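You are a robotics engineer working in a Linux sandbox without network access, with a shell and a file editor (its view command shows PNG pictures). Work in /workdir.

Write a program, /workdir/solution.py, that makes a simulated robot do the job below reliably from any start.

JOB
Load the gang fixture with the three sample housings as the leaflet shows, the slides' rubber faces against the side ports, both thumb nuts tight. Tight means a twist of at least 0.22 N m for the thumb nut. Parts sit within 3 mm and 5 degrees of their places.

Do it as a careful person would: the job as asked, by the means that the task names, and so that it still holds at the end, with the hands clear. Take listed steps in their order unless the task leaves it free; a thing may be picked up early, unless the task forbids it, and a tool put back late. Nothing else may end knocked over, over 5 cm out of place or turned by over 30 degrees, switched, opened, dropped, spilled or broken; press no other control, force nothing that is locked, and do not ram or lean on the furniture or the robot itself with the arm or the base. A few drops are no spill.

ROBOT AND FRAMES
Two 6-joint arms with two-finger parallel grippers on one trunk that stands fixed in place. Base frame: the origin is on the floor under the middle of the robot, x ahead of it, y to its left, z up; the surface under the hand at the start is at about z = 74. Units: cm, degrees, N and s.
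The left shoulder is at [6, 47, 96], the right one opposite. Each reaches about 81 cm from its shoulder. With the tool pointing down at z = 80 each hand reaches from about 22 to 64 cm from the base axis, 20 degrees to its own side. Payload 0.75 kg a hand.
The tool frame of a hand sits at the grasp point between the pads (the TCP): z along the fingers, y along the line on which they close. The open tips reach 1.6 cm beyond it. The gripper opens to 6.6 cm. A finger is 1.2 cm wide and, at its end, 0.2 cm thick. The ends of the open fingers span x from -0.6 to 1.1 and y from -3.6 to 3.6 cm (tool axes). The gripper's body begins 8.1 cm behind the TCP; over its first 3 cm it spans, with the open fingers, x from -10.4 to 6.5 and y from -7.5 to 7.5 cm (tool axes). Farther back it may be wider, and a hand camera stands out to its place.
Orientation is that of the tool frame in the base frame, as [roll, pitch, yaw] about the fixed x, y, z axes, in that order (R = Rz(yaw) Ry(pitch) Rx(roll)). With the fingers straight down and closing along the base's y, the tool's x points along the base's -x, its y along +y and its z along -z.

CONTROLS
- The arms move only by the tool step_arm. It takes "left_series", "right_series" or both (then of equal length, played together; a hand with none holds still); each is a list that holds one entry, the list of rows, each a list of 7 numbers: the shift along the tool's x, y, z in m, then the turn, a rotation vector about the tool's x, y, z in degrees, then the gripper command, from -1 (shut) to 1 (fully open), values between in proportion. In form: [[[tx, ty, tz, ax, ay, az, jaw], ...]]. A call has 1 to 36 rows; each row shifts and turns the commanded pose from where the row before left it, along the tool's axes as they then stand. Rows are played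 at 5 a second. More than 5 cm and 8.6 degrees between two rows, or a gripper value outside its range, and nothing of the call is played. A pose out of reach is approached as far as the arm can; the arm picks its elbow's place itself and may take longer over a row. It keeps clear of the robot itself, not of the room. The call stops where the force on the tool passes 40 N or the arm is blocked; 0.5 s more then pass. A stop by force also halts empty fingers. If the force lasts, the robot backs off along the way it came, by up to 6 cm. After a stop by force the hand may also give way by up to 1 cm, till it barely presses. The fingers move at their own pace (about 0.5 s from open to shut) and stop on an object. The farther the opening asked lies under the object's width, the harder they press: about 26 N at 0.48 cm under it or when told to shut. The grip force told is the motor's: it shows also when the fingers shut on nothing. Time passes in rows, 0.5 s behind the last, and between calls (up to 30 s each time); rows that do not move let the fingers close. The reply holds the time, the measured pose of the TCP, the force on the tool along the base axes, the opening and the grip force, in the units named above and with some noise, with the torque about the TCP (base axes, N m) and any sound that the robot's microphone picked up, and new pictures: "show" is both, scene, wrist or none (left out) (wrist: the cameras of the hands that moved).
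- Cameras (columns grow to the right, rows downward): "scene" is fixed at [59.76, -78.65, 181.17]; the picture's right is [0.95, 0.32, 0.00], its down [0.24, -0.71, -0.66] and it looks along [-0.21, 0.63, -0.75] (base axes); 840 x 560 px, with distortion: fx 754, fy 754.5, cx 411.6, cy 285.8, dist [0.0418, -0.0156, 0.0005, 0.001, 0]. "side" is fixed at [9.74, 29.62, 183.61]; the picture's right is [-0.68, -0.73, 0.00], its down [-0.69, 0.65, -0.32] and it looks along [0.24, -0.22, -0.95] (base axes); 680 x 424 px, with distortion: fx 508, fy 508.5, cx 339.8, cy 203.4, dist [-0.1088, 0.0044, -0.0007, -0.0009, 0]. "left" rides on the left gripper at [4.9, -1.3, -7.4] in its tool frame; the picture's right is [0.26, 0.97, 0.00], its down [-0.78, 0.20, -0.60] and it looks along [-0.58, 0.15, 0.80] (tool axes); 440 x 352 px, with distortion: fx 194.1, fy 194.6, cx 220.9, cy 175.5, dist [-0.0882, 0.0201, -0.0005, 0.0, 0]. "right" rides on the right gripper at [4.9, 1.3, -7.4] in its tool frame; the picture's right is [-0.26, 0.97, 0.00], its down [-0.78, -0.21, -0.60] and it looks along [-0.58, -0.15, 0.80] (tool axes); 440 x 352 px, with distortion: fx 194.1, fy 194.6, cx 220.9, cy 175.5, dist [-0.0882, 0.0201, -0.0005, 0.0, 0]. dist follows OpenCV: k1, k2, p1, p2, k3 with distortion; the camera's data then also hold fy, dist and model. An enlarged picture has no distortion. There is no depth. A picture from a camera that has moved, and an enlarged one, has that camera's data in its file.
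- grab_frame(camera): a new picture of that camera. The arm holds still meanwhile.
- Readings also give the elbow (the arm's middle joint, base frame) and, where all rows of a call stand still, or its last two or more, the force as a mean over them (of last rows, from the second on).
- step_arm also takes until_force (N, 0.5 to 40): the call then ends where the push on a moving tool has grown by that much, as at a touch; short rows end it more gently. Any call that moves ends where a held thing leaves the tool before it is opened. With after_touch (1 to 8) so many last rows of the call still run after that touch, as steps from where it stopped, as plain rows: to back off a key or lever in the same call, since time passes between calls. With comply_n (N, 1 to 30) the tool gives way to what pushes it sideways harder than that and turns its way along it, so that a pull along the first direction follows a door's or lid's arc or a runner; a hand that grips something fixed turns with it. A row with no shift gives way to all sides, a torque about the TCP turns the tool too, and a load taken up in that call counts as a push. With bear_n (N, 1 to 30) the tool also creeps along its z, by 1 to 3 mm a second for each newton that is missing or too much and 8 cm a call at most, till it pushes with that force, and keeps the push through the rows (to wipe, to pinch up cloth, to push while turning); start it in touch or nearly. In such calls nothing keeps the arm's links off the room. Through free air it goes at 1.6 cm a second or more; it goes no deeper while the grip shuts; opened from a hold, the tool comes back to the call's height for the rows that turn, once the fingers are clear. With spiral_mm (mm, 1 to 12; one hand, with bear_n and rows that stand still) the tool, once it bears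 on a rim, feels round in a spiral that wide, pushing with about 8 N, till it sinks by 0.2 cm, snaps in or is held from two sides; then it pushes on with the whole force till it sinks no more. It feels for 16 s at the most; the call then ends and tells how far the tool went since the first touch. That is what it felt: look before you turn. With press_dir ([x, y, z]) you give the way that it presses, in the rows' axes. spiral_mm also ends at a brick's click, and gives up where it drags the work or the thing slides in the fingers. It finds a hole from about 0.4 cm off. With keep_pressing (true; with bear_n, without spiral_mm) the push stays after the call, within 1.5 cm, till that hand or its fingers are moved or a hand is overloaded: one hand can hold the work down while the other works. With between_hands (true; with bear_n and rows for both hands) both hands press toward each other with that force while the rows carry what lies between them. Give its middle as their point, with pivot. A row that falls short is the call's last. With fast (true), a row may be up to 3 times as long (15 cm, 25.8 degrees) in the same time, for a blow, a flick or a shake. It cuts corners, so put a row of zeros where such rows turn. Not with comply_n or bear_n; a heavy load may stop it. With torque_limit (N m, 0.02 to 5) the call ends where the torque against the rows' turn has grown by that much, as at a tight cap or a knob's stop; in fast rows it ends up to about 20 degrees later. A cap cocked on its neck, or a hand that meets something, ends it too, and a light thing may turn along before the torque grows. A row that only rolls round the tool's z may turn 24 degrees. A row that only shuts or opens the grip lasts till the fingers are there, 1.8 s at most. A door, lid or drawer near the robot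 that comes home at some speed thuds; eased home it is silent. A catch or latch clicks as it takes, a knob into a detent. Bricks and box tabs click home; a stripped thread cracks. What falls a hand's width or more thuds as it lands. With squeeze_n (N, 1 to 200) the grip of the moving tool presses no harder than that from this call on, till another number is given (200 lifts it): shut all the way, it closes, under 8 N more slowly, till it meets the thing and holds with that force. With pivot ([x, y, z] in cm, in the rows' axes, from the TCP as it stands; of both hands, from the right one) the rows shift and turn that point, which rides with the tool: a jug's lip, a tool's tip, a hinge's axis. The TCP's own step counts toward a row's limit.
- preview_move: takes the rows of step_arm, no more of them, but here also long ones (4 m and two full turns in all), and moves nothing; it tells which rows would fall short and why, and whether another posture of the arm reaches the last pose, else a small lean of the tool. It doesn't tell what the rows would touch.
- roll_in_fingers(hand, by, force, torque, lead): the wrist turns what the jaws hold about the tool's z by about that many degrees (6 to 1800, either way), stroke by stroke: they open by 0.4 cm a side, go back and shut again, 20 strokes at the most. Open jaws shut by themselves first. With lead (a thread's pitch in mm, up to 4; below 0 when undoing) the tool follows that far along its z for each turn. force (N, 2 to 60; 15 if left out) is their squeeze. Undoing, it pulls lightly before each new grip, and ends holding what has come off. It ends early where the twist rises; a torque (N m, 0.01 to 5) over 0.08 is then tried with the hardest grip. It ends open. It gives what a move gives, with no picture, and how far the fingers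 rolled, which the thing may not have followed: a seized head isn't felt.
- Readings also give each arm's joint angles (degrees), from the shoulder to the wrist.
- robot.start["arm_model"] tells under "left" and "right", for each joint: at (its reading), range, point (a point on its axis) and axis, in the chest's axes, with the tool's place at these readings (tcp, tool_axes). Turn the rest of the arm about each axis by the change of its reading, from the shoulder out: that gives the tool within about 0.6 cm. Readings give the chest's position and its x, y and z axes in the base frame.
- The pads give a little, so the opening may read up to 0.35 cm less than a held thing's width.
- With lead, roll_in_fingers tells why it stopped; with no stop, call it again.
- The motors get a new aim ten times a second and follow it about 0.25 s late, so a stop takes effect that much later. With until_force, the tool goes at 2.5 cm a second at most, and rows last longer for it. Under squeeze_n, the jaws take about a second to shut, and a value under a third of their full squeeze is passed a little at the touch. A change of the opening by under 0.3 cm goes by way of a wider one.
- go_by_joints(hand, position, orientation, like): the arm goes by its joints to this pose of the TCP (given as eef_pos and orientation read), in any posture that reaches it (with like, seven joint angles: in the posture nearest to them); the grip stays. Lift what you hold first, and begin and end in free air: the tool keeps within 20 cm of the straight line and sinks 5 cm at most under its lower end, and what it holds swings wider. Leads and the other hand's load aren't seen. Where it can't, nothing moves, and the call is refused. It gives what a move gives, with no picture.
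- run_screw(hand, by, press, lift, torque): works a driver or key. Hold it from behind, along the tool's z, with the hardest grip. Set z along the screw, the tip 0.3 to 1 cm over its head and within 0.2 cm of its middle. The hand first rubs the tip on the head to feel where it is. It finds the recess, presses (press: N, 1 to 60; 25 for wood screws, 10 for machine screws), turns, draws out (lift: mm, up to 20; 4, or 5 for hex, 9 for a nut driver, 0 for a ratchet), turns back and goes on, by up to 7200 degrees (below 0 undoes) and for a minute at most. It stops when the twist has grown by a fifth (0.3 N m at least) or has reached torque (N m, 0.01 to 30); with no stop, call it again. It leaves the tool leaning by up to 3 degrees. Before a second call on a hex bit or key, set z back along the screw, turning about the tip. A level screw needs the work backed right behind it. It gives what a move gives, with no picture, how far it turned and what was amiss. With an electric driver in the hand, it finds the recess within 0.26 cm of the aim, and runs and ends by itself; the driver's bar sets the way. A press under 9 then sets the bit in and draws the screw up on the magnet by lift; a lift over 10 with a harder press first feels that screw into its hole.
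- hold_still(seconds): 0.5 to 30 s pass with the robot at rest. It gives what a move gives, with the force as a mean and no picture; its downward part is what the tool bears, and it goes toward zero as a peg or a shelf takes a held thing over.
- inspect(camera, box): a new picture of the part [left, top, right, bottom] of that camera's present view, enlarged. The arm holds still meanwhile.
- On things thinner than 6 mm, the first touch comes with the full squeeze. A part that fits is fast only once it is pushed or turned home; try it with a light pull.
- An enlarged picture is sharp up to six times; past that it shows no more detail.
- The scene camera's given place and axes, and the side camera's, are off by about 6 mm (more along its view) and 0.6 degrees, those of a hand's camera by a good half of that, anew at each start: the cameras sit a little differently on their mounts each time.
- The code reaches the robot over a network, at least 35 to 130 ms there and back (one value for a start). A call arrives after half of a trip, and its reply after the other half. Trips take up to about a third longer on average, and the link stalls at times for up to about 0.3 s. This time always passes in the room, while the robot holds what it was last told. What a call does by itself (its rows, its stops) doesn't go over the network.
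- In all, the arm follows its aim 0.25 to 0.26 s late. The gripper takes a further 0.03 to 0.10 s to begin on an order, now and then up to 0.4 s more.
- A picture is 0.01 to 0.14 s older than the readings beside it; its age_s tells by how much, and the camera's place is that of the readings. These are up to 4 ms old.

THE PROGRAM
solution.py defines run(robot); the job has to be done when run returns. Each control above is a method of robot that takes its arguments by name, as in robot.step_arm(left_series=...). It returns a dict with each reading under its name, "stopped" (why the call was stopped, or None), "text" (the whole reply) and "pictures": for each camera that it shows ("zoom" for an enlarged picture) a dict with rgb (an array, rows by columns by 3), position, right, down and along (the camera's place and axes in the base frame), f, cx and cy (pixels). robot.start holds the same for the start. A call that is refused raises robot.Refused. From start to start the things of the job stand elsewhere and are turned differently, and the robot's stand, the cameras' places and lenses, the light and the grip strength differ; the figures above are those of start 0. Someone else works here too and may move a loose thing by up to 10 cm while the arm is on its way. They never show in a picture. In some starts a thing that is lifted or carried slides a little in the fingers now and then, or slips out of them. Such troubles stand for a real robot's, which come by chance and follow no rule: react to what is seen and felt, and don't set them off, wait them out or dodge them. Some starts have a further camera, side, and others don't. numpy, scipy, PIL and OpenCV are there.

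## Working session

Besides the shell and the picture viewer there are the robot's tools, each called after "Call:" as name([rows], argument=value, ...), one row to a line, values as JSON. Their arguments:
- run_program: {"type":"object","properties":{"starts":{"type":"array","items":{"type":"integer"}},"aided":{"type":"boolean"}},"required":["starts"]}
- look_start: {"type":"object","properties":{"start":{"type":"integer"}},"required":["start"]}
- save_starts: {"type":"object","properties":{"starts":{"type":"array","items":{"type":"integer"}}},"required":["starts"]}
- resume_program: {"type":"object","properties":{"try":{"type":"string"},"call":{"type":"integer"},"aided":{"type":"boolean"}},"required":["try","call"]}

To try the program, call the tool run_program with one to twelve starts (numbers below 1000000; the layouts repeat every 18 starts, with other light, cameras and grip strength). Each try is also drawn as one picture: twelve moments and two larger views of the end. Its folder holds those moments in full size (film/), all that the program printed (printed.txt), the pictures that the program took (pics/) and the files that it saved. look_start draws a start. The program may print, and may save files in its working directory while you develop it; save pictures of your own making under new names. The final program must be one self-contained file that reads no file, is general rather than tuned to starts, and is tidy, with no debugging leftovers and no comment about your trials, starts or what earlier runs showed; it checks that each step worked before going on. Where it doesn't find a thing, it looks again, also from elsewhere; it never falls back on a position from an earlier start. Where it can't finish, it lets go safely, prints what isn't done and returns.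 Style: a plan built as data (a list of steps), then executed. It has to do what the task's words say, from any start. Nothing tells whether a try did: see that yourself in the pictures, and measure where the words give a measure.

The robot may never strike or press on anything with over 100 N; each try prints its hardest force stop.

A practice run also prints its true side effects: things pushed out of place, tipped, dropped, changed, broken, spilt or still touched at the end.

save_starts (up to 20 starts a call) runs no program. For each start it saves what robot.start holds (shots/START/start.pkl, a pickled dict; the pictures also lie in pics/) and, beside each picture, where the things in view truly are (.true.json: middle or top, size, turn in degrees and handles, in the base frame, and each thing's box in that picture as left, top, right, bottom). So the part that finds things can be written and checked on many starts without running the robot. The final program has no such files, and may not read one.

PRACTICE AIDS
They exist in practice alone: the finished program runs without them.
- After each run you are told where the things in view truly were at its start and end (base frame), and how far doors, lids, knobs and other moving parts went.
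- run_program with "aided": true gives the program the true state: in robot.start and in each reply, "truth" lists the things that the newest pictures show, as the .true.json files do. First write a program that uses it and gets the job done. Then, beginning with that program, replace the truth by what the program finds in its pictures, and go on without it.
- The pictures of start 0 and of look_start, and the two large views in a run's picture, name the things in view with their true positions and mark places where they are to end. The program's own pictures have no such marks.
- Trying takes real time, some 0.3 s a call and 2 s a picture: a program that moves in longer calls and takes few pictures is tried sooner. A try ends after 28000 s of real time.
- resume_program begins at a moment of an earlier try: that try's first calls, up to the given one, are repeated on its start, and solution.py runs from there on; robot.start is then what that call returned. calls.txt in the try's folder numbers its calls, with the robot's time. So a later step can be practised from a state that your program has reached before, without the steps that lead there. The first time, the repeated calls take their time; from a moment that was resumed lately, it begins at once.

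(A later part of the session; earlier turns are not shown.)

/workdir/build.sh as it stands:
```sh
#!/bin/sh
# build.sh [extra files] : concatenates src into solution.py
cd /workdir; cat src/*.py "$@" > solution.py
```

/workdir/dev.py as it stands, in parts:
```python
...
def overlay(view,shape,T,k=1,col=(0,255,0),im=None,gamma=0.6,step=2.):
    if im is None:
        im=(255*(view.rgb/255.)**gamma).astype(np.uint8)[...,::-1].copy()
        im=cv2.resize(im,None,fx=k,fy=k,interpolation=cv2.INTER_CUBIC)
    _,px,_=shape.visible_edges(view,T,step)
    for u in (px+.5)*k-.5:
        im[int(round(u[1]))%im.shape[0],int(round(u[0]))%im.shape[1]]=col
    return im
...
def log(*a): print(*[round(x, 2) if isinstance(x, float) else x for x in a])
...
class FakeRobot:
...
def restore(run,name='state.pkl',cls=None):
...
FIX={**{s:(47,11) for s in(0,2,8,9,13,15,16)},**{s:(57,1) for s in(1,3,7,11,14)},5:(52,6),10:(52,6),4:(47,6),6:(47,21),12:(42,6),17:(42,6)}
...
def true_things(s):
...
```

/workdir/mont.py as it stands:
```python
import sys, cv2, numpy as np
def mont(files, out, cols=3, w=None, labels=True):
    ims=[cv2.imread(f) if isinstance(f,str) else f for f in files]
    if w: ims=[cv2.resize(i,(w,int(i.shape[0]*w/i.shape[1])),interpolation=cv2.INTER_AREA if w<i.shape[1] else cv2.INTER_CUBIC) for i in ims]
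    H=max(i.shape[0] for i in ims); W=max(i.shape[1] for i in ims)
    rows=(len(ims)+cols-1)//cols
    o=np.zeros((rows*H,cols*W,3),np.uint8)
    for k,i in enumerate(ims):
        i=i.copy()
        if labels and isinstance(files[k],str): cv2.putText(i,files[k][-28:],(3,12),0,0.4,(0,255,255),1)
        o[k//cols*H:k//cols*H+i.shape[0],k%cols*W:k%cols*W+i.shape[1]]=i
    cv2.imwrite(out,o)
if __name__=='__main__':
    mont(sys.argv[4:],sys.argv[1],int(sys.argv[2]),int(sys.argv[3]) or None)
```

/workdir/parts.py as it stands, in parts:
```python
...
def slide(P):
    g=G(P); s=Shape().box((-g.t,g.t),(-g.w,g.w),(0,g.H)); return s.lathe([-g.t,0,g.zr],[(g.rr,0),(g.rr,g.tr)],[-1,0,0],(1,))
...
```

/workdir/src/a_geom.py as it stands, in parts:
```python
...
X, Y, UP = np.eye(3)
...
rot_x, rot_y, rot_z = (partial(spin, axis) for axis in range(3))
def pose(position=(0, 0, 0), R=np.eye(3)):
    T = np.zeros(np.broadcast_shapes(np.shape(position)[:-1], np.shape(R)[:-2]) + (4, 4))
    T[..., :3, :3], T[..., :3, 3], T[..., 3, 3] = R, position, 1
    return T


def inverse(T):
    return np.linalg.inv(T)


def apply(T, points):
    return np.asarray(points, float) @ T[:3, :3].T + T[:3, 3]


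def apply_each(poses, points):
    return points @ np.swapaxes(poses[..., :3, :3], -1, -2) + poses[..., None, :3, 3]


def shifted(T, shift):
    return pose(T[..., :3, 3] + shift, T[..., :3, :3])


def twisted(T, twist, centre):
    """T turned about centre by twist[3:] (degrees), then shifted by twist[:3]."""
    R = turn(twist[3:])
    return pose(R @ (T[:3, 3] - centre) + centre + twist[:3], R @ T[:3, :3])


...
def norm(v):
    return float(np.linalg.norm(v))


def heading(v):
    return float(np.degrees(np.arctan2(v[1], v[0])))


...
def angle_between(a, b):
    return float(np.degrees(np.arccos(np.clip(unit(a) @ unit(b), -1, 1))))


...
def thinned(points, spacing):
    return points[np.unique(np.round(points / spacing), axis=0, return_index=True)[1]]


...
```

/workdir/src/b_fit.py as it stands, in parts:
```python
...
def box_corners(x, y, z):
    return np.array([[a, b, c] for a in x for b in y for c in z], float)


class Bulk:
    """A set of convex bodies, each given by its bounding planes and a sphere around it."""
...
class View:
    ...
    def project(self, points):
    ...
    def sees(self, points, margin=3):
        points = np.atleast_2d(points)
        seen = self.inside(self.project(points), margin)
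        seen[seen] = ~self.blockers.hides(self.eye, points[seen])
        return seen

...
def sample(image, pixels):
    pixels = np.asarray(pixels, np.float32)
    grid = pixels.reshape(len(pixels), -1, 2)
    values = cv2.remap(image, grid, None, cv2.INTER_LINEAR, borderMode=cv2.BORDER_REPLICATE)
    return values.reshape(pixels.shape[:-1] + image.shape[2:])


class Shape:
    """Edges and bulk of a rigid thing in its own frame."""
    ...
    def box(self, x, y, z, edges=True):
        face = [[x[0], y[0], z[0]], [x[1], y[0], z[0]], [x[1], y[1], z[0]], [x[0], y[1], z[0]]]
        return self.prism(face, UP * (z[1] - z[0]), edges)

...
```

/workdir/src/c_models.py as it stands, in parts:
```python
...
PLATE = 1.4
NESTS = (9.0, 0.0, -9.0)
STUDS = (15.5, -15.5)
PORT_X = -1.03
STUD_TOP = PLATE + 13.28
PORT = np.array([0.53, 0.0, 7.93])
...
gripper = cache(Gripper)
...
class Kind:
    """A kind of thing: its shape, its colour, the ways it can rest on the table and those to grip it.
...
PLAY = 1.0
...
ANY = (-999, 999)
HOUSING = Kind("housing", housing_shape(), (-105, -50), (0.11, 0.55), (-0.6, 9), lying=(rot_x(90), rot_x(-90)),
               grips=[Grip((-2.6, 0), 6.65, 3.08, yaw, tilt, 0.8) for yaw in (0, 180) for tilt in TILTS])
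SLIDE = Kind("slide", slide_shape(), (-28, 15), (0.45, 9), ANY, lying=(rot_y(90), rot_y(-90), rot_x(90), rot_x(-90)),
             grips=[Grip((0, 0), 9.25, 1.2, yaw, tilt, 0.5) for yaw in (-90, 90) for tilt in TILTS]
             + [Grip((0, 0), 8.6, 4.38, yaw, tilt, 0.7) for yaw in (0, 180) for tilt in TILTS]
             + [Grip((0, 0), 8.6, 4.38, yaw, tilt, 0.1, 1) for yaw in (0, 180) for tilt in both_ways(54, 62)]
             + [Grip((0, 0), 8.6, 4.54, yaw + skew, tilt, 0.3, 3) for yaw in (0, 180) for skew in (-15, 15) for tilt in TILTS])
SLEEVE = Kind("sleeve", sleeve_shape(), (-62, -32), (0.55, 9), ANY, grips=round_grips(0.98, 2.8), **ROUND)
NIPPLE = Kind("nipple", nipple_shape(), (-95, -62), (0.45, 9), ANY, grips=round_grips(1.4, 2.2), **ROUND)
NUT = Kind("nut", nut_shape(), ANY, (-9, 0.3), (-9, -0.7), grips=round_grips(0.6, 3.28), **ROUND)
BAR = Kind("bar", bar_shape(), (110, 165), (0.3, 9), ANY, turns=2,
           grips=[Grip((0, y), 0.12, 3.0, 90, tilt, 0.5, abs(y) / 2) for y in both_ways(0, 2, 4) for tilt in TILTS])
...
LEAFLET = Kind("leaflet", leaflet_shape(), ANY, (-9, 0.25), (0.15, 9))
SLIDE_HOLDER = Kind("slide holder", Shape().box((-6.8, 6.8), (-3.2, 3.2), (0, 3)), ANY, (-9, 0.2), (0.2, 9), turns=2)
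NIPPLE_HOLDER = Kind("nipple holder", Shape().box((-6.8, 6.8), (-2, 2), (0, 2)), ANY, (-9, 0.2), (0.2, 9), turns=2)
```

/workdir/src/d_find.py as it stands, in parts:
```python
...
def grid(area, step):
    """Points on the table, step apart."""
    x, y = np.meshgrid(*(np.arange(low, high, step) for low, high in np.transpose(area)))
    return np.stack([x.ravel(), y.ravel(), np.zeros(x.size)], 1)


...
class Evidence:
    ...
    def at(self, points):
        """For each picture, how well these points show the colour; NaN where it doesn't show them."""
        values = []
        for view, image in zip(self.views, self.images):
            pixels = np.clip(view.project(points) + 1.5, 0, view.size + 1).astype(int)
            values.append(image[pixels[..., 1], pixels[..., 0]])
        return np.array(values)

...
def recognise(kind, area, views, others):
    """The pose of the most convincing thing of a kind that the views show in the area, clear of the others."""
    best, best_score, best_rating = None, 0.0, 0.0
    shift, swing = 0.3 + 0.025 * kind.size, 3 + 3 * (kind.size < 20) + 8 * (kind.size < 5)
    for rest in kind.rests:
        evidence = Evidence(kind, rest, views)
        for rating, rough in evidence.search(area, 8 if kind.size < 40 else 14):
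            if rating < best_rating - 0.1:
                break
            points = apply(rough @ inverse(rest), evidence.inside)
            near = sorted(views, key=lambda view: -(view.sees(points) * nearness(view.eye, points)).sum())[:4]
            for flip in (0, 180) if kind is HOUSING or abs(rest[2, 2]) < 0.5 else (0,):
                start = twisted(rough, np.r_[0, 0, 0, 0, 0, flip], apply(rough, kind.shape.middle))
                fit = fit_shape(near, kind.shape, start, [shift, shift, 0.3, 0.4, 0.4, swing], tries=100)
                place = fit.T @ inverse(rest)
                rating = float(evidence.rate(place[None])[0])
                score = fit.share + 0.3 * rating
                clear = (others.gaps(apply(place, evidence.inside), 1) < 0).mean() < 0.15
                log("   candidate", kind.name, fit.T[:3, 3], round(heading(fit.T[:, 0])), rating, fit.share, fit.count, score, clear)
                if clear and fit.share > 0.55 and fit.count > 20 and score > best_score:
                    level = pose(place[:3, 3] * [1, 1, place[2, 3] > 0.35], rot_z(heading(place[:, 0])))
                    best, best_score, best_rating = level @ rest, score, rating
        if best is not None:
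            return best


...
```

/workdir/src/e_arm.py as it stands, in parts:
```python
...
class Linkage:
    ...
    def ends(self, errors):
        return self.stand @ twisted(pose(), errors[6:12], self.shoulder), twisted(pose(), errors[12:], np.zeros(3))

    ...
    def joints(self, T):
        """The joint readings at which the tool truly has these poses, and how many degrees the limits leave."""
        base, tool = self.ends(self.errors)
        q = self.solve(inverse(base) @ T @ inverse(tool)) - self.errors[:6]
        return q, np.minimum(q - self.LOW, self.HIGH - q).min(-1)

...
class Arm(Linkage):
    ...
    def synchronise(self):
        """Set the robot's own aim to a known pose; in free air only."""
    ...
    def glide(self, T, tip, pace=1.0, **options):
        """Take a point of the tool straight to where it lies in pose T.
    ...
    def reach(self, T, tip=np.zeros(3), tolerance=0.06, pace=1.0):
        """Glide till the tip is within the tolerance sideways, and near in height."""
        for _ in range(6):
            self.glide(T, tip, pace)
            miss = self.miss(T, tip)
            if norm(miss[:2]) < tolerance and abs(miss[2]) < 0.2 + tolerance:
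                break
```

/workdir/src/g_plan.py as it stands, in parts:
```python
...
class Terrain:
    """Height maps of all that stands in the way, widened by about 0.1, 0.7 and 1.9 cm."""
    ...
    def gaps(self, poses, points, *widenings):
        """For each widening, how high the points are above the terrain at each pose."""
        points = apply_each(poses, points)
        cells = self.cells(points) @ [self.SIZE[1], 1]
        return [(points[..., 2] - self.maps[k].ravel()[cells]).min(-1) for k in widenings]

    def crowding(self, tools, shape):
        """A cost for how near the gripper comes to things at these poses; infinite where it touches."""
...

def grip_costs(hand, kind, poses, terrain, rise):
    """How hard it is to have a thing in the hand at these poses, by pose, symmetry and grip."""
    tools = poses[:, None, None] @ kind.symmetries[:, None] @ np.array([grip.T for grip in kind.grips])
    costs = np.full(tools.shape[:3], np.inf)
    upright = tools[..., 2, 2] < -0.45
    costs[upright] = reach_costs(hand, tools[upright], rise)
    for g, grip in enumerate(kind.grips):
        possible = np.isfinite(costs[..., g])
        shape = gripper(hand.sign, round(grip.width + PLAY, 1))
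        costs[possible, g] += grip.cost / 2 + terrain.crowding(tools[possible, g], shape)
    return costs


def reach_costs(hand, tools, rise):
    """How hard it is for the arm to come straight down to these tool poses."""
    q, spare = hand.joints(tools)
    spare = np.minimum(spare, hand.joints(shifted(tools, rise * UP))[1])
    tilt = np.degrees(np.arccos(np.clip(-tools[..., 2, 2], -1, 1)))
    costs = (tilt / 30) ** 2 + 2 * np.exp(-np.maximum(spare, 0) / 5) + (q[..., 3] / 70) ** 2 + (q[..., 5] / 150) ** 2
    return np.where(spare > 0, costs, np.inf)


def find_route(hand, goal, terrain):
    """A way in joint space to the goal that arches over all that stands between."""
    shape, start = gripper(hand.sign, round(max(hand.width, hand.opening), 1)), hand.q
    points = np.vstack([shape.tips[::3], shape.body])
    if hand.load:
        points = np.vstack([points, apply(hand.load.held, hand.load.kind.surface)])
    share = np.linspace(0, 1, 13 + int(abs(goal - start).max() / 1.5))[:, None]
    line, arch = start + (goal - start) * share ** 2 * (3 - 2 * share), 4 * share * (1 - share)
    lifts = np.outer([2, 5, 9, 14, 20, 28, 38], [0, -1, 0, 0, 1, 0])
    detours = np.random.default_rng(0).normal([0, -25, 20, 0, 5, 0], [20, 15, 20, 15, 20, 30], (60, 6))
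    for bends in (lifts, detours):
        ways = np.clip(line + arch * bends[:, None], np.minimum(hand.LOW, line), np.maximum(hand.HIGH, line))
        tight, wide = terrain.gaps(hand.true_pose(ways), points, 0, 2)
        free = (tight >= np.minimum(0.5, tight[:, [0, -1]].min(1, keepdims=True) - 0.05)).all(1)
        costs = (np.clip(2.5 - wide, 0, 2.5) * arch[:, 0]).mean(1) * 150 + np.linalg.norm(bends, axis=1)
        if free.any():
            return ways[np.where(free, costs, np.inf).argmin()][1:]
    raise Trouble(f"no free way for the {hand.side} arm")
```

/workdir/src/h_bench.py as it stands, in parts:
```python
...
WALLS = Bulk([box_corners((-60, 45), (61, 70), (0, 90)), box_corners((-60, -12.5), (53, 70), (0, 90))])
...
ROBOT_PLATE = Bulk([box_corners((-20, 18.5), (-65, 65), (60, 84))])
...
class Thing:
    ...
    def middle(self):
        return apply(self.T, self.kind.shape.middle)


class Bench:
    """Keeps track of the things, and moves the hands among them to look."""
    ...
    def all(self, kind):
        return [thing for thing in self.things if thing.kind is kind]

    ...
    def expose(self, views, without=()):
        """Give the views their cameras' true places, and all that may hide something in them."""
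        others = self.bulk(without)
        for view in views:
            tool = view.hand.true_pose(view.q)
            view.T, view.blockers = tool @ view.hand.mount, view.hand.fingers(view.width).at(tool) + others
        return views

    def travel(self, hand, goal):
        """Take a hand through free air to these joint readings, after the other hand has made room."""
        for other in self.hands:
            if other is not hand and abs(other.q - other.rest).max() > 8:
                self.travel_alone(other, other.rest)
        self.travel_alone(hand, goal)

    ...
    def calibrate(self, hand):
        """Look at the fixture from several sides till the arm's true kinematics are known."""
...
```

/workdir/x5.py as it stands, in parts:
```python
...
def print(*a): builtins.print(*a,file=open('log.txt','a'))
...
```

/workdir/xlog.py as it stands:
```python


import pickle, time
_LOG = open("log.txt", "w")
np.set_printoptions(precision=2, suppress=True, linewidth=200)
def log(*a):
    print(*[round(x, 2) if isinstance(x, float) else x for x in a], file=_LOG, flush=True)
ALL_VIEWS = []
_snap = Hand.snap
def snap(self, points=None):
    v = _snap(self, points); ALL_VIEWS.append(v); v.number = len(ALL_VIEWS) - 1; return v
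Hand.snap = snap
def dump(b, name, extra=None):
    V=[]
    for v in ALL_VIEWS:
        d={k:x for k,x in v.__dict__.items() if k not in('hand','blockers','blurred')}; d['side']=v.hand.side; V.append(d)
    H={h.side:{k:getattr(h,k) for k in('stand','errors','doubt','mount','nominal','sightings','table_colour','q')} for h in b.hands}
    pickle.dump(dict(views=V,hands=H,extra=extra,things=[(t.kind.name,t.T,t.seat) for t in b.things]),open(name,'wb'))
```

```bash
cd /workdir && python3 - <<'E'
p='src/d_find.py'; s=open(p).read()
s=s.replace("level = pose(place[:3, 3] * [1, 1, place[2, 3] > 0.35], rot_z(heading(place[:, 0])))","level = pose(place[:3, 3] * [1, 1, place[2, 3] > 0], rot_z(heading(place[:, 0])))")
open(p,'w').write(s)
p='src/g_plan.py'; s=open(p).read()
a=s.index("def grip_costs"); b=s.index("def reach_costs")
s=s[:a]+'''def grip_costs(hand, kind, poses, rises, terrain):
    """How hard it is to have a thing in the hand at these poses, by pose, symmetry and grip."""
    tools = poses[:, None, None] @ kind.symmetries[:, None] @ np.array([grip.T for grip in kind.grips])
    costs = np.full(tools.shape[:3], np.inf)
    upright = tools[..., 2, 2] < -0.45
    costs[upright] = reach_costs(hand, tools[upright], np.asarray(rises)[np.nonzero(upright)[0], None])
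    for g, grip in enumerate(kind.grips):
        possible = np.isfinite(costs[..., g])
        shape = gripper(hand.sign, round(grip.width + PLAY, 1))
        costs[possible, g] += grip.cost / 2 + terrain.crowding(tools[possible, g], shape)
    return costs


'''+s[b:]
a=s.index("def find_route")
s=s[:a]+'''def free_places(kind, rest, terrain, count):
    """Some poses in which a thing could be set down on the table for a while."""
    yaws = np.arange(0, 360 / len(kind.symmetries) if rest[2, 2] ** 2 > 0.9 else 360, 15)
    spots = grid([[-22, -40], [12, 41]], 1.5)
    poses = pose(spots[:, None], rot_z(yaws)).reshape(-1, 4, 4) @ rest
    outline = thinned(apply(inverse(rest), apply(rest, kind.surface) * [1, 1, 0]), 1.5)
    order = np.random.default_rng(0).exponential(size=len(poses)) * (1 + (poses[:, 1, 3] / 15) ** 2)
    poses = poses[np.argsort(order)[:8 * count]]
    free = (terrain.gaps(poses, outline, 2)[0] > -0.05) & (apply_each(poses, outline)[..., 0].min(1) > -23.5)
    return poses[free][:count]


'''+s[a:]
open(p,'w').write(s)
E
cat > src/i_moves.py <<'E'


# ---------------------------------------------------------------- seats, and the way of a thing to its seat

class Seat:
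    """A place for a thing, on the fixture or on the thing in another seat.

    gates lists the heights above that place at which the thing has to find its way into or over something.
    """

    def __init__(self, name, kind, offset, gates, under=None):
        self.name, self.kind, self.offset, self.gates, self.under = name, kind, pose(offset), gates, under
        self.thing = None

    @property
    def T(self):
        if self.under is None:
            return self.offset
        return (self.under.thing or self.under).T @ self.offset


def fixture_seats():
    seats = []
    for name, y in zip(("left", "middle", "right"), NESTS):
        nest = Seat(f"{name} housing", HOUSING, (-1.56, y, PLATE + 0.6), (1.95,))
        port = Seat(f"{name} sleeve", SLEEVE, PORT - 0.84 * UP, (0.84,), nest)
        seats += [nest, Seat(f"{name} slide", SLIDE, (6.65, y, PLATE + 0.6), (8.86, 5.93, 4.15)), port,
                  Seat(f"{name} nipple", NIPPLE, 0.64 * UP, (1.21,), port)]
    seats.append(Seat("bar", BAR, (PORT_X, 0, PLATE + 10.9), (2.35, 1.15)))
    seats += [Seat(f"{name} nut", NUT, (PORT_X, y, STUD_TOP - 0.2), (0.2,)) for name, y in zip(("left", "right"), STUDS)]
    return {seat.name: seat for seat in seats}


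class Move:
    """One carry: with which hand and grip, the tool's pose in the thing's frame, and where the thing goes."""

    def __init__(self, cost, thing, hand, grip, hold, target, seat):
        self.cost, self.thing, self.hand, self.grip = cost, thing, hand, grip
        self.hold, self.target, self.seat = hold, target, seat


def rise_of(seat):
    return 1.0 + (seat.gates[0] if seat else 1.0)


def next_move(bench, thing, goal, spare_seats, detours):
    """The first carry of the easiest way to the goal, which may lead over the table or a spare seat."""
    kind, terrain, upright = thing.kind, bench.terrain([thing]), thing.T[2, 2] > 0.9
    seats = [thing.seat, goal] + spare_seats * detours
    poses = [thing.T] + [seat.T for seat in seats[1:]]
    for rest in kind.rests[:detours * (1 if upright else 2)]:
        poses += list(free_places(kind, rest, terrain, 1200 // len(kind.symmetries)))
    seats += [None] * (len(poses) - len(seats))
    tolls = np.array([np.inf, 0] + [6 + 3 * (kind is SLIDE and not seat) for seat in seats[2:]])
    each = np.concatenate([grip_costs(hand, kind, np.array(poses), [rise_of(seat) for seat in seats], terrain)
                           for hand in bench.hands], -1)
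    costs = each.min(1)
    onward = np.where(tolls == 0, 0, np.inf)
    for _ in range(4):
        holding = costs + (tolls + onward)[:, None]
        onward = np.where(tolls == 0, 0, (costs + holding.min(0)).min(1))
    way = (costs[0] + holding.min(0)).argmin()
    stop, (hand, grip) = holding[:, way].argmin(), divmod(way, len(kind.grips))
    start, end = (kind.symmetries[each[k, :, way].argmin()] for k in (0, stop))
    log("   plan", goal.name, onward[0], "from", thing.T[:3, 3], "to", seats[stop].name if seats[stop] else poses[stop][:3, 3], costs[0, way], costs[stop, way])
    return Move(onward[0], thing, bench.hands[hand], kind.grips[grip], start @ kind.grips[grip].T,
                poses[stop] @ end @ inverse(start), seats[stop])
E
cat >> dev.py <<'E'
LEAF={1:(12.26,-10.27,3),4:(15.13,13,0),6:(21.8,-10.8,0),9:(20.17,-9.88,-3),13:(20.55,-8.08,1),17:(16.3,1.67,8),0:(16.8,5.2,-2),2:(24.6,-.2,0),3:(16.2,6.2,7),5:(20.2,1.8,-15),7:(18.5,-9.9,3),8:(22.1,8.3,-5),10:(20.3,7.4,-3),11:(24.4,.8,0),12:(21,-2.5,11),14:(21.1,4.8,-8),15:(20.1,4,-2),16:(18,11.4,7)}
def true_bench(s,cls=None):
    s%=18
    b=(cls or Bench)(FakeRobot()); b.surveyed=True
    for h in b.hands: h.stand=pose(-np.r_[FIX[s],74]); h.q=h.rest.copy()
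    TT=true_things(s); sl=np.array([t.T for t in TT if t.kind is SLIDE]); L=LEAF[s]
    for t in TT:
        if t.T[2,2]<.5: t.T=twisted(t.T,np.r_[0,0,0,0,0,180.],t.middle)
    b.things+=TT+[Thing(LEAFLET,pose([*L[:2],0],rot_z(L[2]))),Thing(SLIDE_HOLDER,pose(sl[:,:3,3].mean(0)*[1,1,0],sl[0,:3,:3])),Thing(NIPPLE_HOLDER,pose([-1.4,-32.1,0] if s==4 else [2,-33,0]))]
    return b
E
cat > t25.py <<'E'
from dev import *
import sys, dev
dev.log=lambda *a:0
def tilt(T): return angle_between(T[:3,2],-UP)
for s in map(int,sys.argv[1:]):
    b=true_bench(s); S=fixture_seats(); print('== start',s,FIX[s]); n=0; t0=time.time()
    for kind in (HOUSING,SLIDE,SLEEVE,NIPPLE,BAR,NUT):
        goals=[x for x in S.values() if x.kind is kind]
        if kind is HOUSING or kind is NUT: goals=goals[::-1]
        line=[]
        for goal in goals:
            spare=[x for x in goals if x is not goal and not x.thing and kind is not NUT]
            loose=[t for t in b.all(kind) if not t.seat]
            ms=[next_move(b,t,goal,spare,0) for t in loose]; m=min(ms,key=lambda m:m.cost)
            if m.cost>8: m=min([next_move(b,t,goal,spare,1) for t in loose],key=lambda m:m.cost)
            txt=f'{goal.name}[{m.cost:.1f}] ({m.thing.T[0,3]:.0f},{m.thing.T[1,3]:.0f})'
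            for k in range(5):
                if not np.isfinite(m.cost): txt+=' FAIL'; m.thing.T=goal.T; m.thing.seat=goal; goal.thing=m.thing; break
                txt+=f' {m.hand.side[0]}{tilt(m.thing.T@m.hold):.0f}'+(f'w{m.grip.width}' if kind is SLIDE else '')+f'>{tilt(m.target@m.hold):.0f}'; n+=1
                t=m.thing
                if t.seat: t.seat.thing=None
                t.T,t.seat=m.target,m.seat
                if m.seat: m.seat.thing=t
                if m.seat is goal: break
                txt+=' '+(m.seat.name.split()[0] if m.seat else f'({t.T[0,3]:.0f},{t.T[1,3]:.0f})')
                m=next_move(b,t,goal,[x for x in spare if not x.thing],1)
            line.append(txt)
        print('  ',' | '.join(line))
    print('   moves',n,round(time.time()-t0),'s')
E
python3 t25.py 0 6 12 > tmp/a.txt 2>&1 & python3 t25.py 1 5 4 > tmp/b.txt 2>&1; wait; cat tmp/a.txt tmp/b.txt
```

```text
== start 0 (47, 11)
   right housing[0.4] (1,33) l8>8 | middle housing[0.8] (-1,43) l0>0 | left housing[3.1] (3,21) l16>16
   left slide[3.3] (-12,-25) l30w1.2>30 | middle slide[5.1] (-7,-25) l36w1.2>36 | right slide[7.7] (-2,-25) r48w1.2>48
   left sleeve[0.2] (-19,-14) l0>0 | middle sleeve[1.1] (-18,-21) l10>10 | right sleeve[1.7] (5,-26) r20>20
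   left nipple[6.7] (-12,-33) r0>0 (-20,-12) l0>0 | middle nipple[3.8] (18,-23) r35>35 | right nipple[1.9] (-12,-40) r20>20
   bar[inf] (-14,-1) FAIL
   right nut[2.7] (-13,35) l28>28 | left nut[0.2] (-13,24) l0>0
   moves 15 12 s
== start 6 (47, 21)
   right housing[0.3] (6,24) l8>8 | middle housing[0.1] (3,34) l0>0 | left housing[1.2] (-8,44) l8>8
   left slide[0.6] (-10,-26) l8w1.2>8 | middle slide[1.1] (-5,-25) l16w1.2>16 | right slide[2.5] (-0,-24) l23w1.2>23
   left sleeve[7.5] (-6,-38) r10>10 (-16,-12) l0>0 | middle sleeve[7.5] (14,-39) r20>20 (-16,-12) l0>0 | right sleeve[7.7] (-10,-44) r42>42
   left nipple[0.1] (-16,-21) l0>0 | middle nipple[8.6] (14,-30) r28>28 (-16,-12) l0>0 | right nipple[inf] (16,-16) FAIL
   bar[inf] (-22,-19) FAIL
   right nut[0.8] (-11,26) l10>10 | left nut[0.3] (-20,8) l0>0
   moves 16 15 s
== start 12 (42, 6)
   right housing[0.6] (10,33) l8>8 | middle housing[0.2] (8,24) l0>0 | left housing[1.3] (5,43) l16>16
   left slide[9.2] (-5,-26) l48w1.2>48 | middle slide[5.8] (5,-25) r42w1.2>42 | right slide[1.8] (0,-25) r23w4.38>23
   left sleeve[2.3] (-12,-19) l20>20 | middle sleeve[1.4] (12,-23) r20>20 | right sleeve[1.4] (21,-28) r20>20
   left nipple[4.6] (-14,-34) r35>35 | middle nipple[1.9] (-8,-40) r20>20 | right nipple[0.3] (-13,-40) r0>0
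   bar[inf] (-18,9) FAIL
   right nut[2.9] (-15,31) l28>28 | left nut[0.1] (-5,28) l0>0
   moves 14 40 s
== start 1 (57, 1)
   right housing[20.4] (0,46) l8>8 left l30>30 middle r36>36 | middle housing[9.8] (4,36) l8>8 (-5,39) l30>30 | left housing[9.8] (10,25) l30>30 (-4,32) l8>8
   left slide[14.6] (-6,-25) r0w1.2>0 (-19,-16) l42w4.38>42 | middle slide[inf] (-1,-26) FAIL | right slide[8.8] (4,-26) r42w4.38>42
   left sleeve[7.3] (-5,-44) r0>0 (-20,-2) l20>20 | middle sleeve[4.3] (-20,-21) r35>35 | right sleeve[1.5] (12,-43) r20>20
   left nipple[1.1] (-20,-7) l20>20 | middle nipple[4.1] (-12,-38) r35>35 | right nipple[inf] (4,-18) FAIL
   bar[16.2] (-15,-1) r23>23 (-19,-14) l36>36
   right nut[6.6] (-11,35) l0>0 (-20,-1) r10>10 | left nut[0.5] (-16,27) l10>10
   moves 21 85 s
== start 5 (52, 6)
   right housing[4.7] (2,25) l30>30 | middle housing[0.3] (6,34) l8>8 | left housing[0.3] (-4,44) l8>8
   left slide[10.6] (-1,-25) r0w1.2>0 (-20,-16) l23w4.38>23 | middle slide[13.3] (4,-24) r0w1.2>0 (-16,-19) l36w4.38>36 | right slide[7.1] (9,-24) r36w4.54>36
   left sleeve[6.4] (-12,-26) r0>0 (-22,-12) l10>10 | middle sleeve[5.0] (-18,-41) r35>35 | right sleeve[1.7] (2,-45) r20>20
   left nipple[4.4] (-17,-23) l35>35 | middle nipple[4.2] (-8,-35) r35>35 | right nipple[inf] (12,-8) FAIL
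   bar[1.1] (-19,1) l16>16
   right nut[5.4] (-14,22) l42>42 | left nut[0.1] (-16,32) l0>0
   moves 17 83 s
== start 4 (47, 6)
   right housing[1.6] (2,33) l16>16 | middle housing[0.4] (-6,43) l0>0 | left housing[0.9] (3,24) l8>8
   left slide[9.5] (-8,-24) r0w1.2>0 (-19,-8) l8w4.38>8 | middle slide[11.5] (-3,-24) r0w1.2>0 (-19,-13) l23w4.38>23 | right slide[4.5] (1,-23) r36w4.38>36
   left sleeve[0.1] (-19,-3) l0>0 | middle sleeve[2.6] (12,-21) r28>28 | right sleeve[0.6] (14,-36) r10>10
   left nipple[6.9] (-13,-35) r42>42 | middle nipple[2.6] (4,-32) r28>28 | right nipple[0.6] (-11,-31) r10>10
   bar[inf] (-14,3) FAIL
   right nut[3.9] (-19,36) l35>35 | left nut[0.2] (-18,26) l0>0
   moves 16 81 s
```

```bash
cd /workdir && cat > t26.py <<'E'
from dev import *
import sys, dev
def tilt(T): return angle_between(T[:3,2],-UP)
def best(b,t,ter):
    out=[]
    for h in b.hands:
        c=grip_costs(h,t.kind,t.T[None],[2.0],ter)[0]; i,g=np.unravel_index(c.argmin(),c.shape)
        out.append((c.min(),h.side[0],tilt(t.T@t.kind.symmetries[i]@t.kind.grips[g].T),np.isfinite(c).sum()))
    c=min(out); return f'{c[1]}{c[2]:.0f}°c{c[0]:.1f}n{c[3]}' if np.isfinite(c[0]) else 'NONE', c[0]
for s in range(18):
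    b=true_bench(s); S=fixture_seats(); line=[]
    for t in b.things:
        if not t.kind.grips: continue
        order=[HOUSING,SLIDE,SLEEVE,NIPPLE,BAR,NUT]; before=order[:order.index(t.kind)]
        a,ca=best(b,t,b.terrain([t]))
        bulk=b.bulk([t]+[x for x in b.things if x.kind in before])+sum((x.kind.shape.bulk.at(x.T) for x in S.values() if x.kind in before),Bulk())+WALLS+ROBOT_PLATE.at(b.hands[0].stand)
        c,cc=best(b,t,Terrain(bulk))
        if max(ca,cc)>3: line.append(f'{t.kind.name}({t.T[0,3]:.0f},{t.T[1,3]:.0f}) {a} / {c}')
    print(s,FIX[s],' | '.join(line))
E
python3 t26.py
```

```text
0 (47, 11) bar(-14,-1) l0°c0.1n128 / NONE
1 (57, 1) nipple(4,-18) NONE / NONE
2 (47, 11) nipple(18,-14) r50°c6.3n1 / r50°c6.3n1
3 (57, 1) bar(-14,0) l8°c0.6n70 / NONE
4 (47, 6) bar(-14,3) l0°c0.1n125 / NONE
5 (52, 6) nipple(12,-8) NONE / NONE
6 (47, 21) nipple(16,-16) NONE / NONE | bar(-22,-19) NONE / NONE
7 (57, 1) bar(-16,4) l8°c0.2n86 / l8°c3.1n6
8 (47, 11) sleeve(16,-5) NONE / NONE
9 (47, 11) sleeve(13,-8) NONE / NONE | sleeve(10,-23) r42°c5.1n3 / r20°c0.8n62 | nipple(11,-4) NONE / NONE
10 (52, 6) nipple(14,-12) NONE / NONE
11 (57, 1) sleeve(14,-19) NONE / r42°c5.0n1 | nipple(15,-24) NONE / r35°c3.3n8
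12 (42, 6) bar(-18,9) l30°c3.6n4 / NONE
13 (47, 11) nipple(14,-5) NONE / NONE | sleeve(12,-22) NONE / r28°c1.1n38 | nipple(15,-10) NONE / NONE
14 (57, 1) nipple(7,-25) NONE / r20°c0.7n62 | bar(-14,-2) r8°c0.5n71 / NONE
15 (47, 11) sleeve(18,-22) r35°c3.8n4 / r35°c2.3n17 | nipple(13,-16) NONE / r35°c1.9n13
16 (47, 11) bar(-22,1) NONE / NONE
17 (42, 6) nipple(-12,-26) r42°c5.8n2 / r33°c1.3n5 | bar(-19,1) NONE / NONE
```

```bash
cd /workdir && cat > t27.py <<'E'
from dev import *
import sys, dev
def tilt(T): return np.degrees(np.arccos(-T[...,2,2]))
CASES=[(1,(4,-20)),(2,(18,-14)),(5,(12,-8)),(6,(16,-16)),(8,(16,-5)),(9,(13,-8)),(9,(15,-2)),(10,(14,-12)),(13,(14,-5)),(13,(15,-10)),(11,(14,-19)),(15,(13,-16))]
R=Rotation.random(120000,random_state=0).as_matrix(); R=R[R[:,2,2]<-.3]
TABLE=Bulk([box_corners((-60,60),(-90,90),(-5,0))])
for s,xy in CASES:
    b=true_bench(s); t=min((t for t in b.things if t.kind in (NIPPLE,SLEEVE)),key=lambda t:norm(t.middle[:2]-xy))
    others=b.bulk([t]+[x for x in b.things if x.kind in(SLIDE,HOUSING)]); ter=Terrain(others); out=[]
    for name,z,w in ([('collar',1.85,2.2),('top',3.0,1.0)] if t.kind is NIPPLE else [('body',1.35,2.8)]):
      for h in b.hands:
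        h.LOW=h.LOW.copy(); h.LOW[2]=19
        G=gripper(h.sign,w+.8); P=np.vstack([G.body,G.tips[::2]])
        T=pose(apply(t.T,[0,0,z])-R@[.3,0,1.3],R); q,sp=h.joints(T); T=T[sp>0]
        if not len(T): continue
        g=ter.gaps(T,G.corners,0)[0]; T=T[g>-.02]
        if not len(T): out.append(f'{name} {h.side[0]} none'); continue
        g=ter.gaps(T,P,0)[0]; T=T[g>-.02][:600]
        if not len(T): out.append(f'{name} {h.side[0]} none'); continue
        gaps=np.array([(others+TABLE).gaps(apply(x,G.body),1.5).min() for x in T]); inc=np.degrees(np.arcsin(abs(T[:,:3,1]@t.T[:3,2])))
        i=gaps.argmax(); txt=f'{name} {h.side[0]} n{len(T)} gap{gaps[i]:.1f} tilt{tilt(T[i]):.0f} inc{inc[i]:.0f}'
        for lim in (6,15):
            if (inc<lim).any(): txt+=f' (<{lim}:{gaps[inc<lim].max():.1f})'
        out.append(txt)
    print(s,t.kind.name,t.middle[:2].round(1),'lying' if t.T[2,2]<.5 else '',' | '.join(out))
E
python3 t27.py
```

```text
1 nipple [  3.8 -20. ] lying collar r n570 gap1.4 tilt8 inc11 (<6:1.4) (<15:1.4) | top r n317 gap1.5 tilt10 inc3 (<6:1.5) (<15:1.5)
2 nipple [ 17.6 -14.2]  collar r n73 gap1.5 tilt49 inc36 (<6:1.2) (<15:1.2) | top r n490 gap1.5 tilt47 inc27 (<6:1.5) (<15:1.5)
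5 nipple [11.9 -7.9]  collar r none | top r none
6 nipple [ 15.5 -15.5]  collar l n71 gap0.5 tilt38 inc34 (<6:0.4) (<15:0.4) | top l n341 gap1.5 tilt31 inc7 (<6:1.1) (<15:1.5)
8 sleeve [16.2 -5.4]  body l n3 gap0.2 tilt37 inc17
9 sleeve [13. -8.]  body l none
9 nipple [13.1 -3.1] lying collar l n10 gap0.3 tilt25 inc29 | top l n68 gap0.7 tilt24 inc27 (<6:0.4) (<15:0.6)
10 nipple [ 14.4 -11.8]  collar r n16 gap0.7 tilt48 inc48 | top r n189 gap1.3 tilt53 inc46 (<6:0.7) (<15:0.7)
13 nipple [14.5 -5.3]  collar l n55 gap0.6 tilt30 inc17 (<15:0.2) | top l n282 gap1.3 tilt31 inc23 (<6:0.4) (<15:1.1)
13 nipple [ 15.4 -10. ]  collar l none | top l n6 gap0.2 tilt45 inc26 | top r none
11 sleeve [ 14.5 -19.1]  body r n70 gap1.2 tilt39 inc22 (<6:0.8) (<15:0.8)
15 nipple [ 13.1 -16.5]  collar r n600 gap1.5 tilt34 inc13 (<6:1.5) (<15:1.5) | top r n600 gap1.5 tilt34 inc13 (<6:1.5) (<15:1.5)
```

```bash
cd /workdir
cat > t28.py <<'E'
from dev import *
ims=[]
for s in (12,16):
    b=restore(f'017_start{s}'); B=b.hands[0].ends(b.hands[0].errors)[0]; print(B[:3,3])
    S=Shape().box((-20,18.5),(-65,65),(60,84))
    V=b.expose(b.views); P=apply(B,[[18.5,y,84] for y in range(-40,41,5)])
    for v in sorted(V,key=lambda v:-v.sees(P).sum())[:3]:
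        ims.append(overlay(v,S,B,k=1.4,step=5))
cv2.imwrite('tmp/o.png',np.vstack([np.hstack(ims[:3]),np.hstack(ims[3:])]))
E
python3 t28.py; ls shots/12/pics shots/16/pics
```

```text
[-42.15  -6.12 -74.08]
[-48.46 -11.03 -73.8 ]
shots/12/pics:
000_left.json
000_left.png
000_left.true.json
000_right.json
000_right.png
000_right.true.json
000_scene.json
000_scene.png
000_scene.true.json
000_side.json
000_side.png
000_side.true.json

shots/16/pics:
000_left.json
000_left.png
000_left.true.json
000_right.json
000_right.png
000_right.true.json
000_scene.json
000_scene.png
000_scene.true.json
000_side.json
000_side.png
000_side.true.json
```

View /workdir/tmp/o.png

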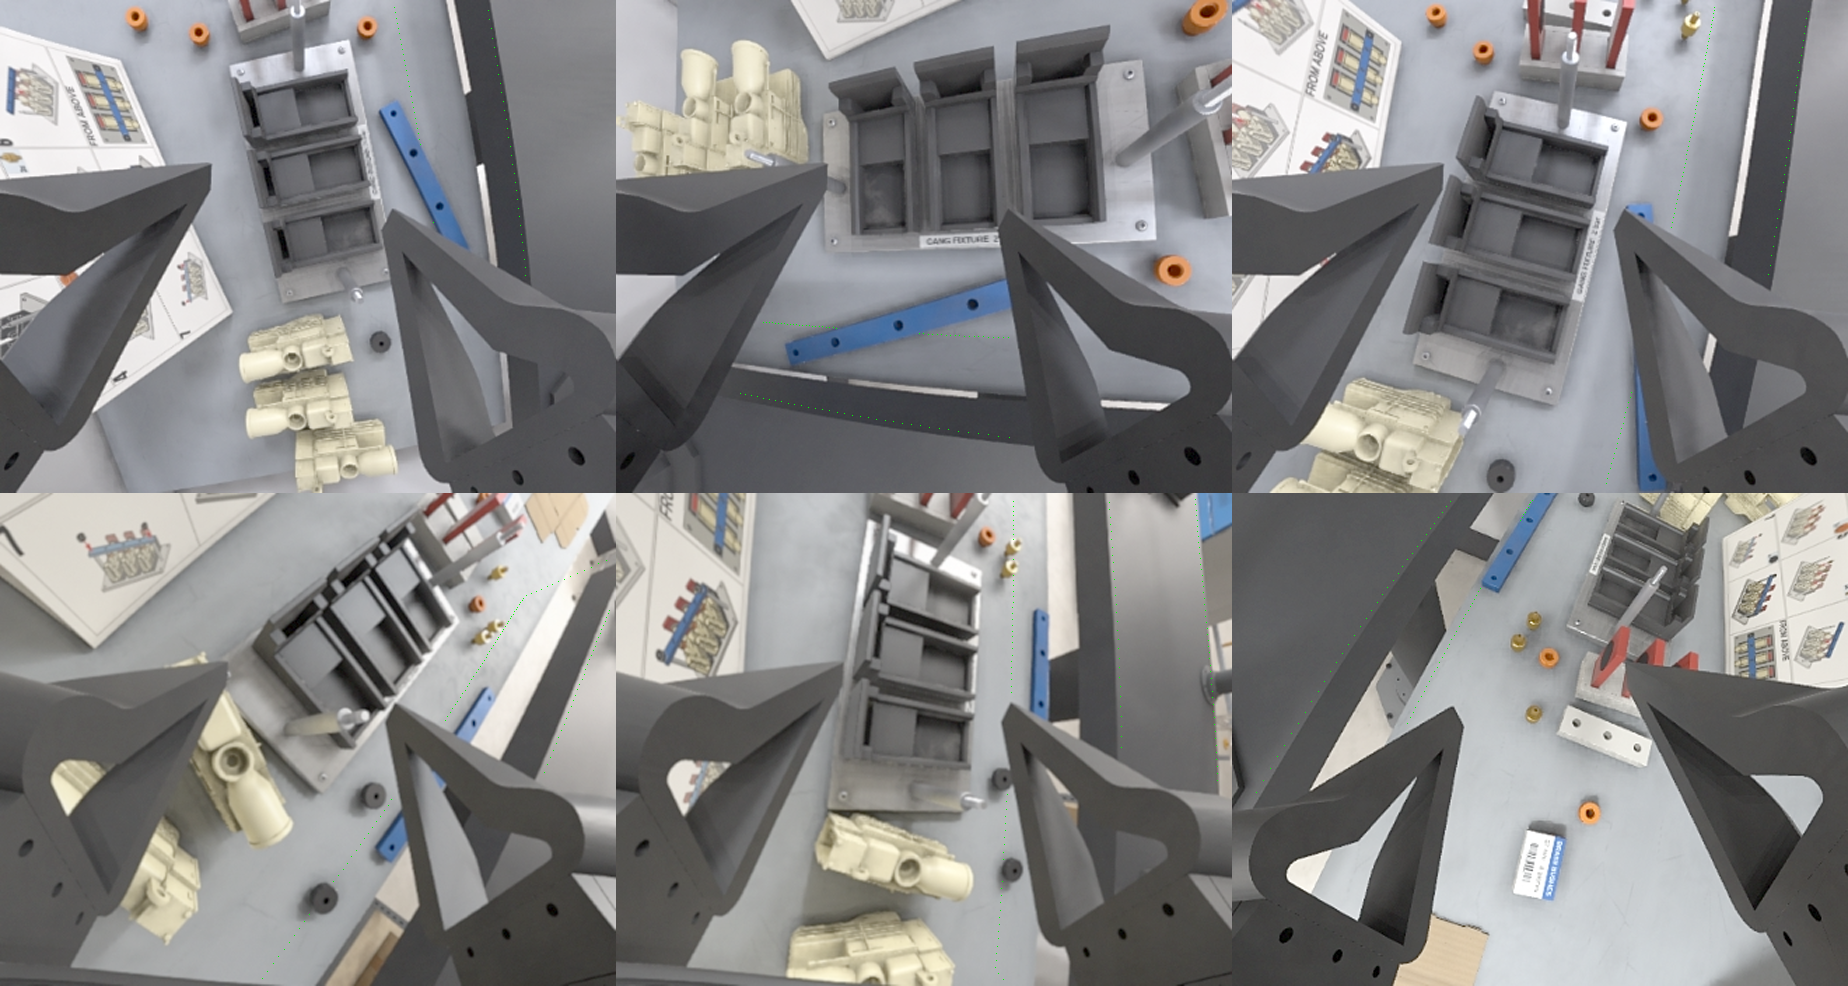

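```bash
cd /workdir && cat > t28.py <<'E'
from dev import *
for s in (12,16,0,8,5,3):
    b=restore(f'017_start{s}'); B=pose(-np.r_[FIX[s],74]); V=b.expose(b.views)
    ys=np.arange(-35,36,2.); res=[]
    xs,zs=np.arange(12,22,.2),np.arange(74,90,.2); M=np.zeros((len(xs),len(zs))); N=M*0
    for v in V:
        im=cv2.GaussianBlur(np.log(v.rgb.astype(np.float32).mean(-1)+18),(0,0),1); g=np.hypot(cv2.Sobel(im,-1,1,0),cv2.Sobel(im,-1,0,1)); g=g/(g+.3)
        P=apply(B,np.stack(np.meshgrid(xs,ys,zs,indexing='ij'),-1).reshape(-1,3)); ok=v.sees(P).reshape(len(xs),len(ys),len(zs))
        val=sample(g,v.project(P).reshape(len(xs),-1,2)).reshape(ok.shape)
        M+=(val*ok).sum(1); N+=ok.sum(1)
    M/=N+5; out=[]
    for _ in range(3):
        i,j=np.unravel_index(M.argmax(),M.shape); out.append(f'({xs[i]:.1f},{zs[j]:.1f}) {M.max():.2f}'); M[max(i-6,0):i+7,max(j-8,0):j+9]=0
    print(s,out, [ (h.ends(h.errors)[0][:3,3]-B[:3,3]).round(1) for h in b.hands])
E
python3 t28.py
```

```text
12 ['(17.8,77.4) 0.76', '(17.0,74.6) 0.75', '(17.6,83.4) 0.72'] [array([-0.2, -0.1, -0.1]), array([-2.1, -0.2,  0.1])]
16 ['(17.6,77.0) 0.77', '(21.6,74.0) 0.69', '(17.6,83.4) 0.65'] [array([-1.5, -0. ,  0.2]), array([-1.1,  0.1,  0.2])]
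0 ['(17.6,77.2) 0.80', '(17.6,83.4) 0.71', '(21.6,74.0) 0.65'] [array([-0.4,  0. ,  0. ]), array([-0.3, -0.2,  0.2])]
8 ['(17.8,77.4) 0.75', '(21.6,74.0) 0.73', '(17.6,83.4) 0.69'] [array([-0.7,  0.2,  0. ]), array([-0.9, -0.2,  0.2])]
5 ['(17.8,77.2) 0.75', '(17.8,83.6) 0.68', '(16.4,75.8) 0.58'] [array([-1.4,  0.3,  0. ]), array([ 0.3, -0.4, -0.1])]
3 ['(17.6,77.0) 0.74', '(17.8,83.6) 0.67', '(19.0,78.4) 0.46'] [array([ 0.7, -0.3,  0.2]), array([-0.4, -0.1,  0.1])]
```

```bash
cd /workdir && cat > x10.py <<'E'
def run(robot):
    b=Bench(robot); h=b.hands[0]; b.calibrate(h); b.surveyed=True
    b.things.append(Thing(Kind('x',Shape().box((-18,18),(20,50),(0,10.5)),ANY,ANY,ANY),pose()))
    h.opening=0.0; stud=np.array([PORT_X,15.5,STUD_TOP])
    for px,py in [(0,4.2),(0,5.5),(0,6.5),(0,7.4),(0,8.2),(2.7,5),(-2.7,5),(3.6,4),(5.4,-1.3),(6.6,-1.3),(3.8,-1.3),(5.4,1.3),(-4.5,0),(-7,0),(-9.5,0)]:
        R=rot_z(-heading([-px,py]))@rot_y(180)
        T=pose(stud-R@[px,py,-3.0],R); q,sp=h.joints(T); sp2=h.joints(shifted(T,-9*UP))[1]
        if min(sp,sp2)<0: log(px,py,'unreachable',q); continue
        b.travel(h,h.joints(shifted(T,4*UP))[0]); h.reach(T,tolerance=.1)
        try:
            h.glide(shifted(T,-9*UP),np.zeros(3),pace=0.4,until_force=12); why='no touch'
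        except Trouble as e: why=str(e)[:90]
        log(px,py,'stud in tool',apply(inverse(h.tool),stud),h.reply['left_contact_force'],why)
        if not h.in_step: h.synchronise()
        h.glide(shifted(T,3*UP),np.zeros(3),pace=2)
E
./build.sh xlog.py x10.py
```

```text
(no output)
```

Call:
run_program(starts=[6], aided=true)

```text
start 6: the program ran to its end; ended at 205 s after 85 calls; force stops 0; side effects: none; picture: runs/018_start6/film.png
truly, at the start (base frame, cm): sample housing middle [52.9, 45.2, 79.2], turned 170.0 degrees; blanking slide middle [37.2, -4.6, 79.9], turned -81.0 degrees; sealing sleeve middle [41.1, -17.3, 74.9], turned -74.0 degrees; test nipple middle [30.7, 0.3, 75.8], turned 149.0 degrees; sample housing middle [50.3, 55.4, 79.2], turned 174.0 degrees; blanking slide middle [41.9, -3.9, 79.9], turned -81.0 degrees; sealing sleeve middle [61.2, -18.3, 74.9], turned 91.0 degrees; test nipple middle [61.2, -8.6, 75.8], turned -55.0 degrees; sample housing middle [38.7, 65.3, 79.2], turned -18.0 degrees; blanking slide middle [46.7, -3.1, 79.9], turned -81.0 degrees; sealing sleeve middle [37.0, -22.6, 74.9], turned -33.0 degrees; test nipple middle [62.5, 5.5, 75.8], turned 88.0 degrees; clamp bar middle [24.6, 2.3, 74.6], turned -85.0 degrees; thumb nut middle [27.0, 29.5, 74.9], turned -127.0 degrees; thumb nut middle [36.1, 47.1, 74.9], turned 180.0 degrees; slide holder middle [42.0, -3.8, 75.5], turned -81.0 degrees
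truly, at the end (base frame, cm): sample housing middle [52.9, 45.2, 79.2], turned 170.0 degrees; blanking slide middle [37.2, -4.6, 79.9], turned -81.0 degrees; sealing sleeve middle [41.1, -17.3, 74.9], turned -74.0 degrees; test nipple middle [30.7, 0.3, 75.8], turned 149.0 degrees; sample housing middle [50.3, 55.4, 79.2], turned 174.0 degrees; blanking slide middle [41.9, -3.9, 79.9], turned -81.0 degrees; sealing sleeve middle [61.2, -18.3, 74.9], turned 91.0 degrees; test nipple middle [61.2, -8.6, 75.8], turned -55.0 degrees; sample housing middle [38.7, 65.3, 79.2], turned -18.0 degrees; blanking slide middle [46.7, -3.1, 79.9], turned -81.0 degrees; sealing sleeve middle [37.0, -22.6, 74.9], turned -33.0 degrees; test nipple middle [62.5, 5.5, 75.8], turned 88.0 degrees; clamp bar middle [24.6, 2.3, 74.6], turned -85.0 degrees; thumb nut middle [27.0, 29.5, 74.9], turned -127.0 degrees; thumb nut middle [36.1, 47.1, 74.9], turned 180.0 degrees; brown mailer middle [37.8, -63.0, 74.1], turned -90.0 degrees
truly, parts that move: brown mailer left back ear turns from 90 (shut) to 0 (open) degrees: 0 at the start, 0 to 0 on the way, 0 at the end
```

```bash
cd /workdir && tail -16 runs/018_start6/log.txt
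```

```text
left calibration view [-60.     5.81 100.72  33.6   63.91 125.8 ] 0.76 1270
0 4.2 stud in tool [-0.24  3.95 -7.77] [-1.3, -0.3, 2.1] the left arm was stopped: stopped in row 17 (left hand): the force on the tool changed by 
0 5.5 stud in tool [-0.22  5.21 -7.79] [0.3, -0.7, -0.4] the left arm was stopped: stopped in row 16 (left hand): the force on the tool changed by 
0 6.5 stud in tool [-0.18  6.21 -7.79] [2.6, -0.3, -2.1] the left arm was stopped: stopped in row 16 (left hand): the force on the tool changed by 
0 7.4 stud in tool [ 0.    7.17 -7.63] [0.7, -0.2, -1.2] the left arm was stopped: stopped in row 16 (left hand): the force on the tool changed by 
0 8.2 stud in tool [ -0.01   8.28 -12.1 ] [-0.9, -0.4, 3.1] no touch
2.7 5 stud in tool [  2.66   4.8  -11.25] [0.5, -1.0, 0.8] the left arm was stopped: stopped in row 25 (left hand): the force on the tool changed by 
-2.7 5 stud in tool [-2.74  4.87 -8.99] [-1.0, -0.4, 2.7] the left arm was stopped: stopped in row 20 (left hand): the force on the tool changed by 
3.6 4 stud in tool [  3.58   3.94 -11.66] [-0.1, 1.6, 10.9] no touch
5.4 -1.3 unreachable [-18.41  10.49 118.37   1.54  47.87 173.82]
6.6 -1.3 unreachable [-19.03   8.8  120.86   1.54  47.09 170.8 ]
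3.8 -1.3 unreachable [ -17.65   12.7   115.03    1.54   48.95 -180.06]
5.4 1.3 stud in tool [  5.47   1.3  -11.64] [1.6, -0.5, 3.2] the left arm was stopped: stopped in row 25 (left hand): the force on the tool changed by 
-4.5 0 stud in tool [ -4.42  -0.13 -10.59] [-4.2, 0.6, 3.4] the left arm was stopped: stopped in row 24 (left hand): the force on the tool changed by 
-7 0 stud in tool [ -6.84   0.15 -10.7 ] [2.4, -0.9, 0.1] the left arm was stopped: stopped in row 25 (left hand): the force on the tool changed by 
-9.5 0 stud in tool [-9.17  0.19 -9.7 ] [1.8, -1.5, 0.1] the left arm was stopped: stopped in row 22 (left hand): the force on the tool changed by 
```

```bash
cd /workdir && sed -i 's/for px,py in \[.*\]:/for px,py in [(5.4,-1.3),(6.6,-1.3),(4.3,-1.3),(7.4,-1.3),(5.4,-2.9),(-10.6,0),(-11.6,0),(-9,2.2),(-9,3.2),(-3.4,3),(1.9,6)]:/; s/R=rot_z(-heading(\[-px,py\]))@rot_y(180)/R=rot_z(180*(px>3)-heading([-px,py])+180*0)@rot_y(180) if px<3 else rot_z(180-heading([-px,py]))@rot_y(180)/' x10.py && ./build.sh xlog.py x10.py
```

```text
(no output)
```

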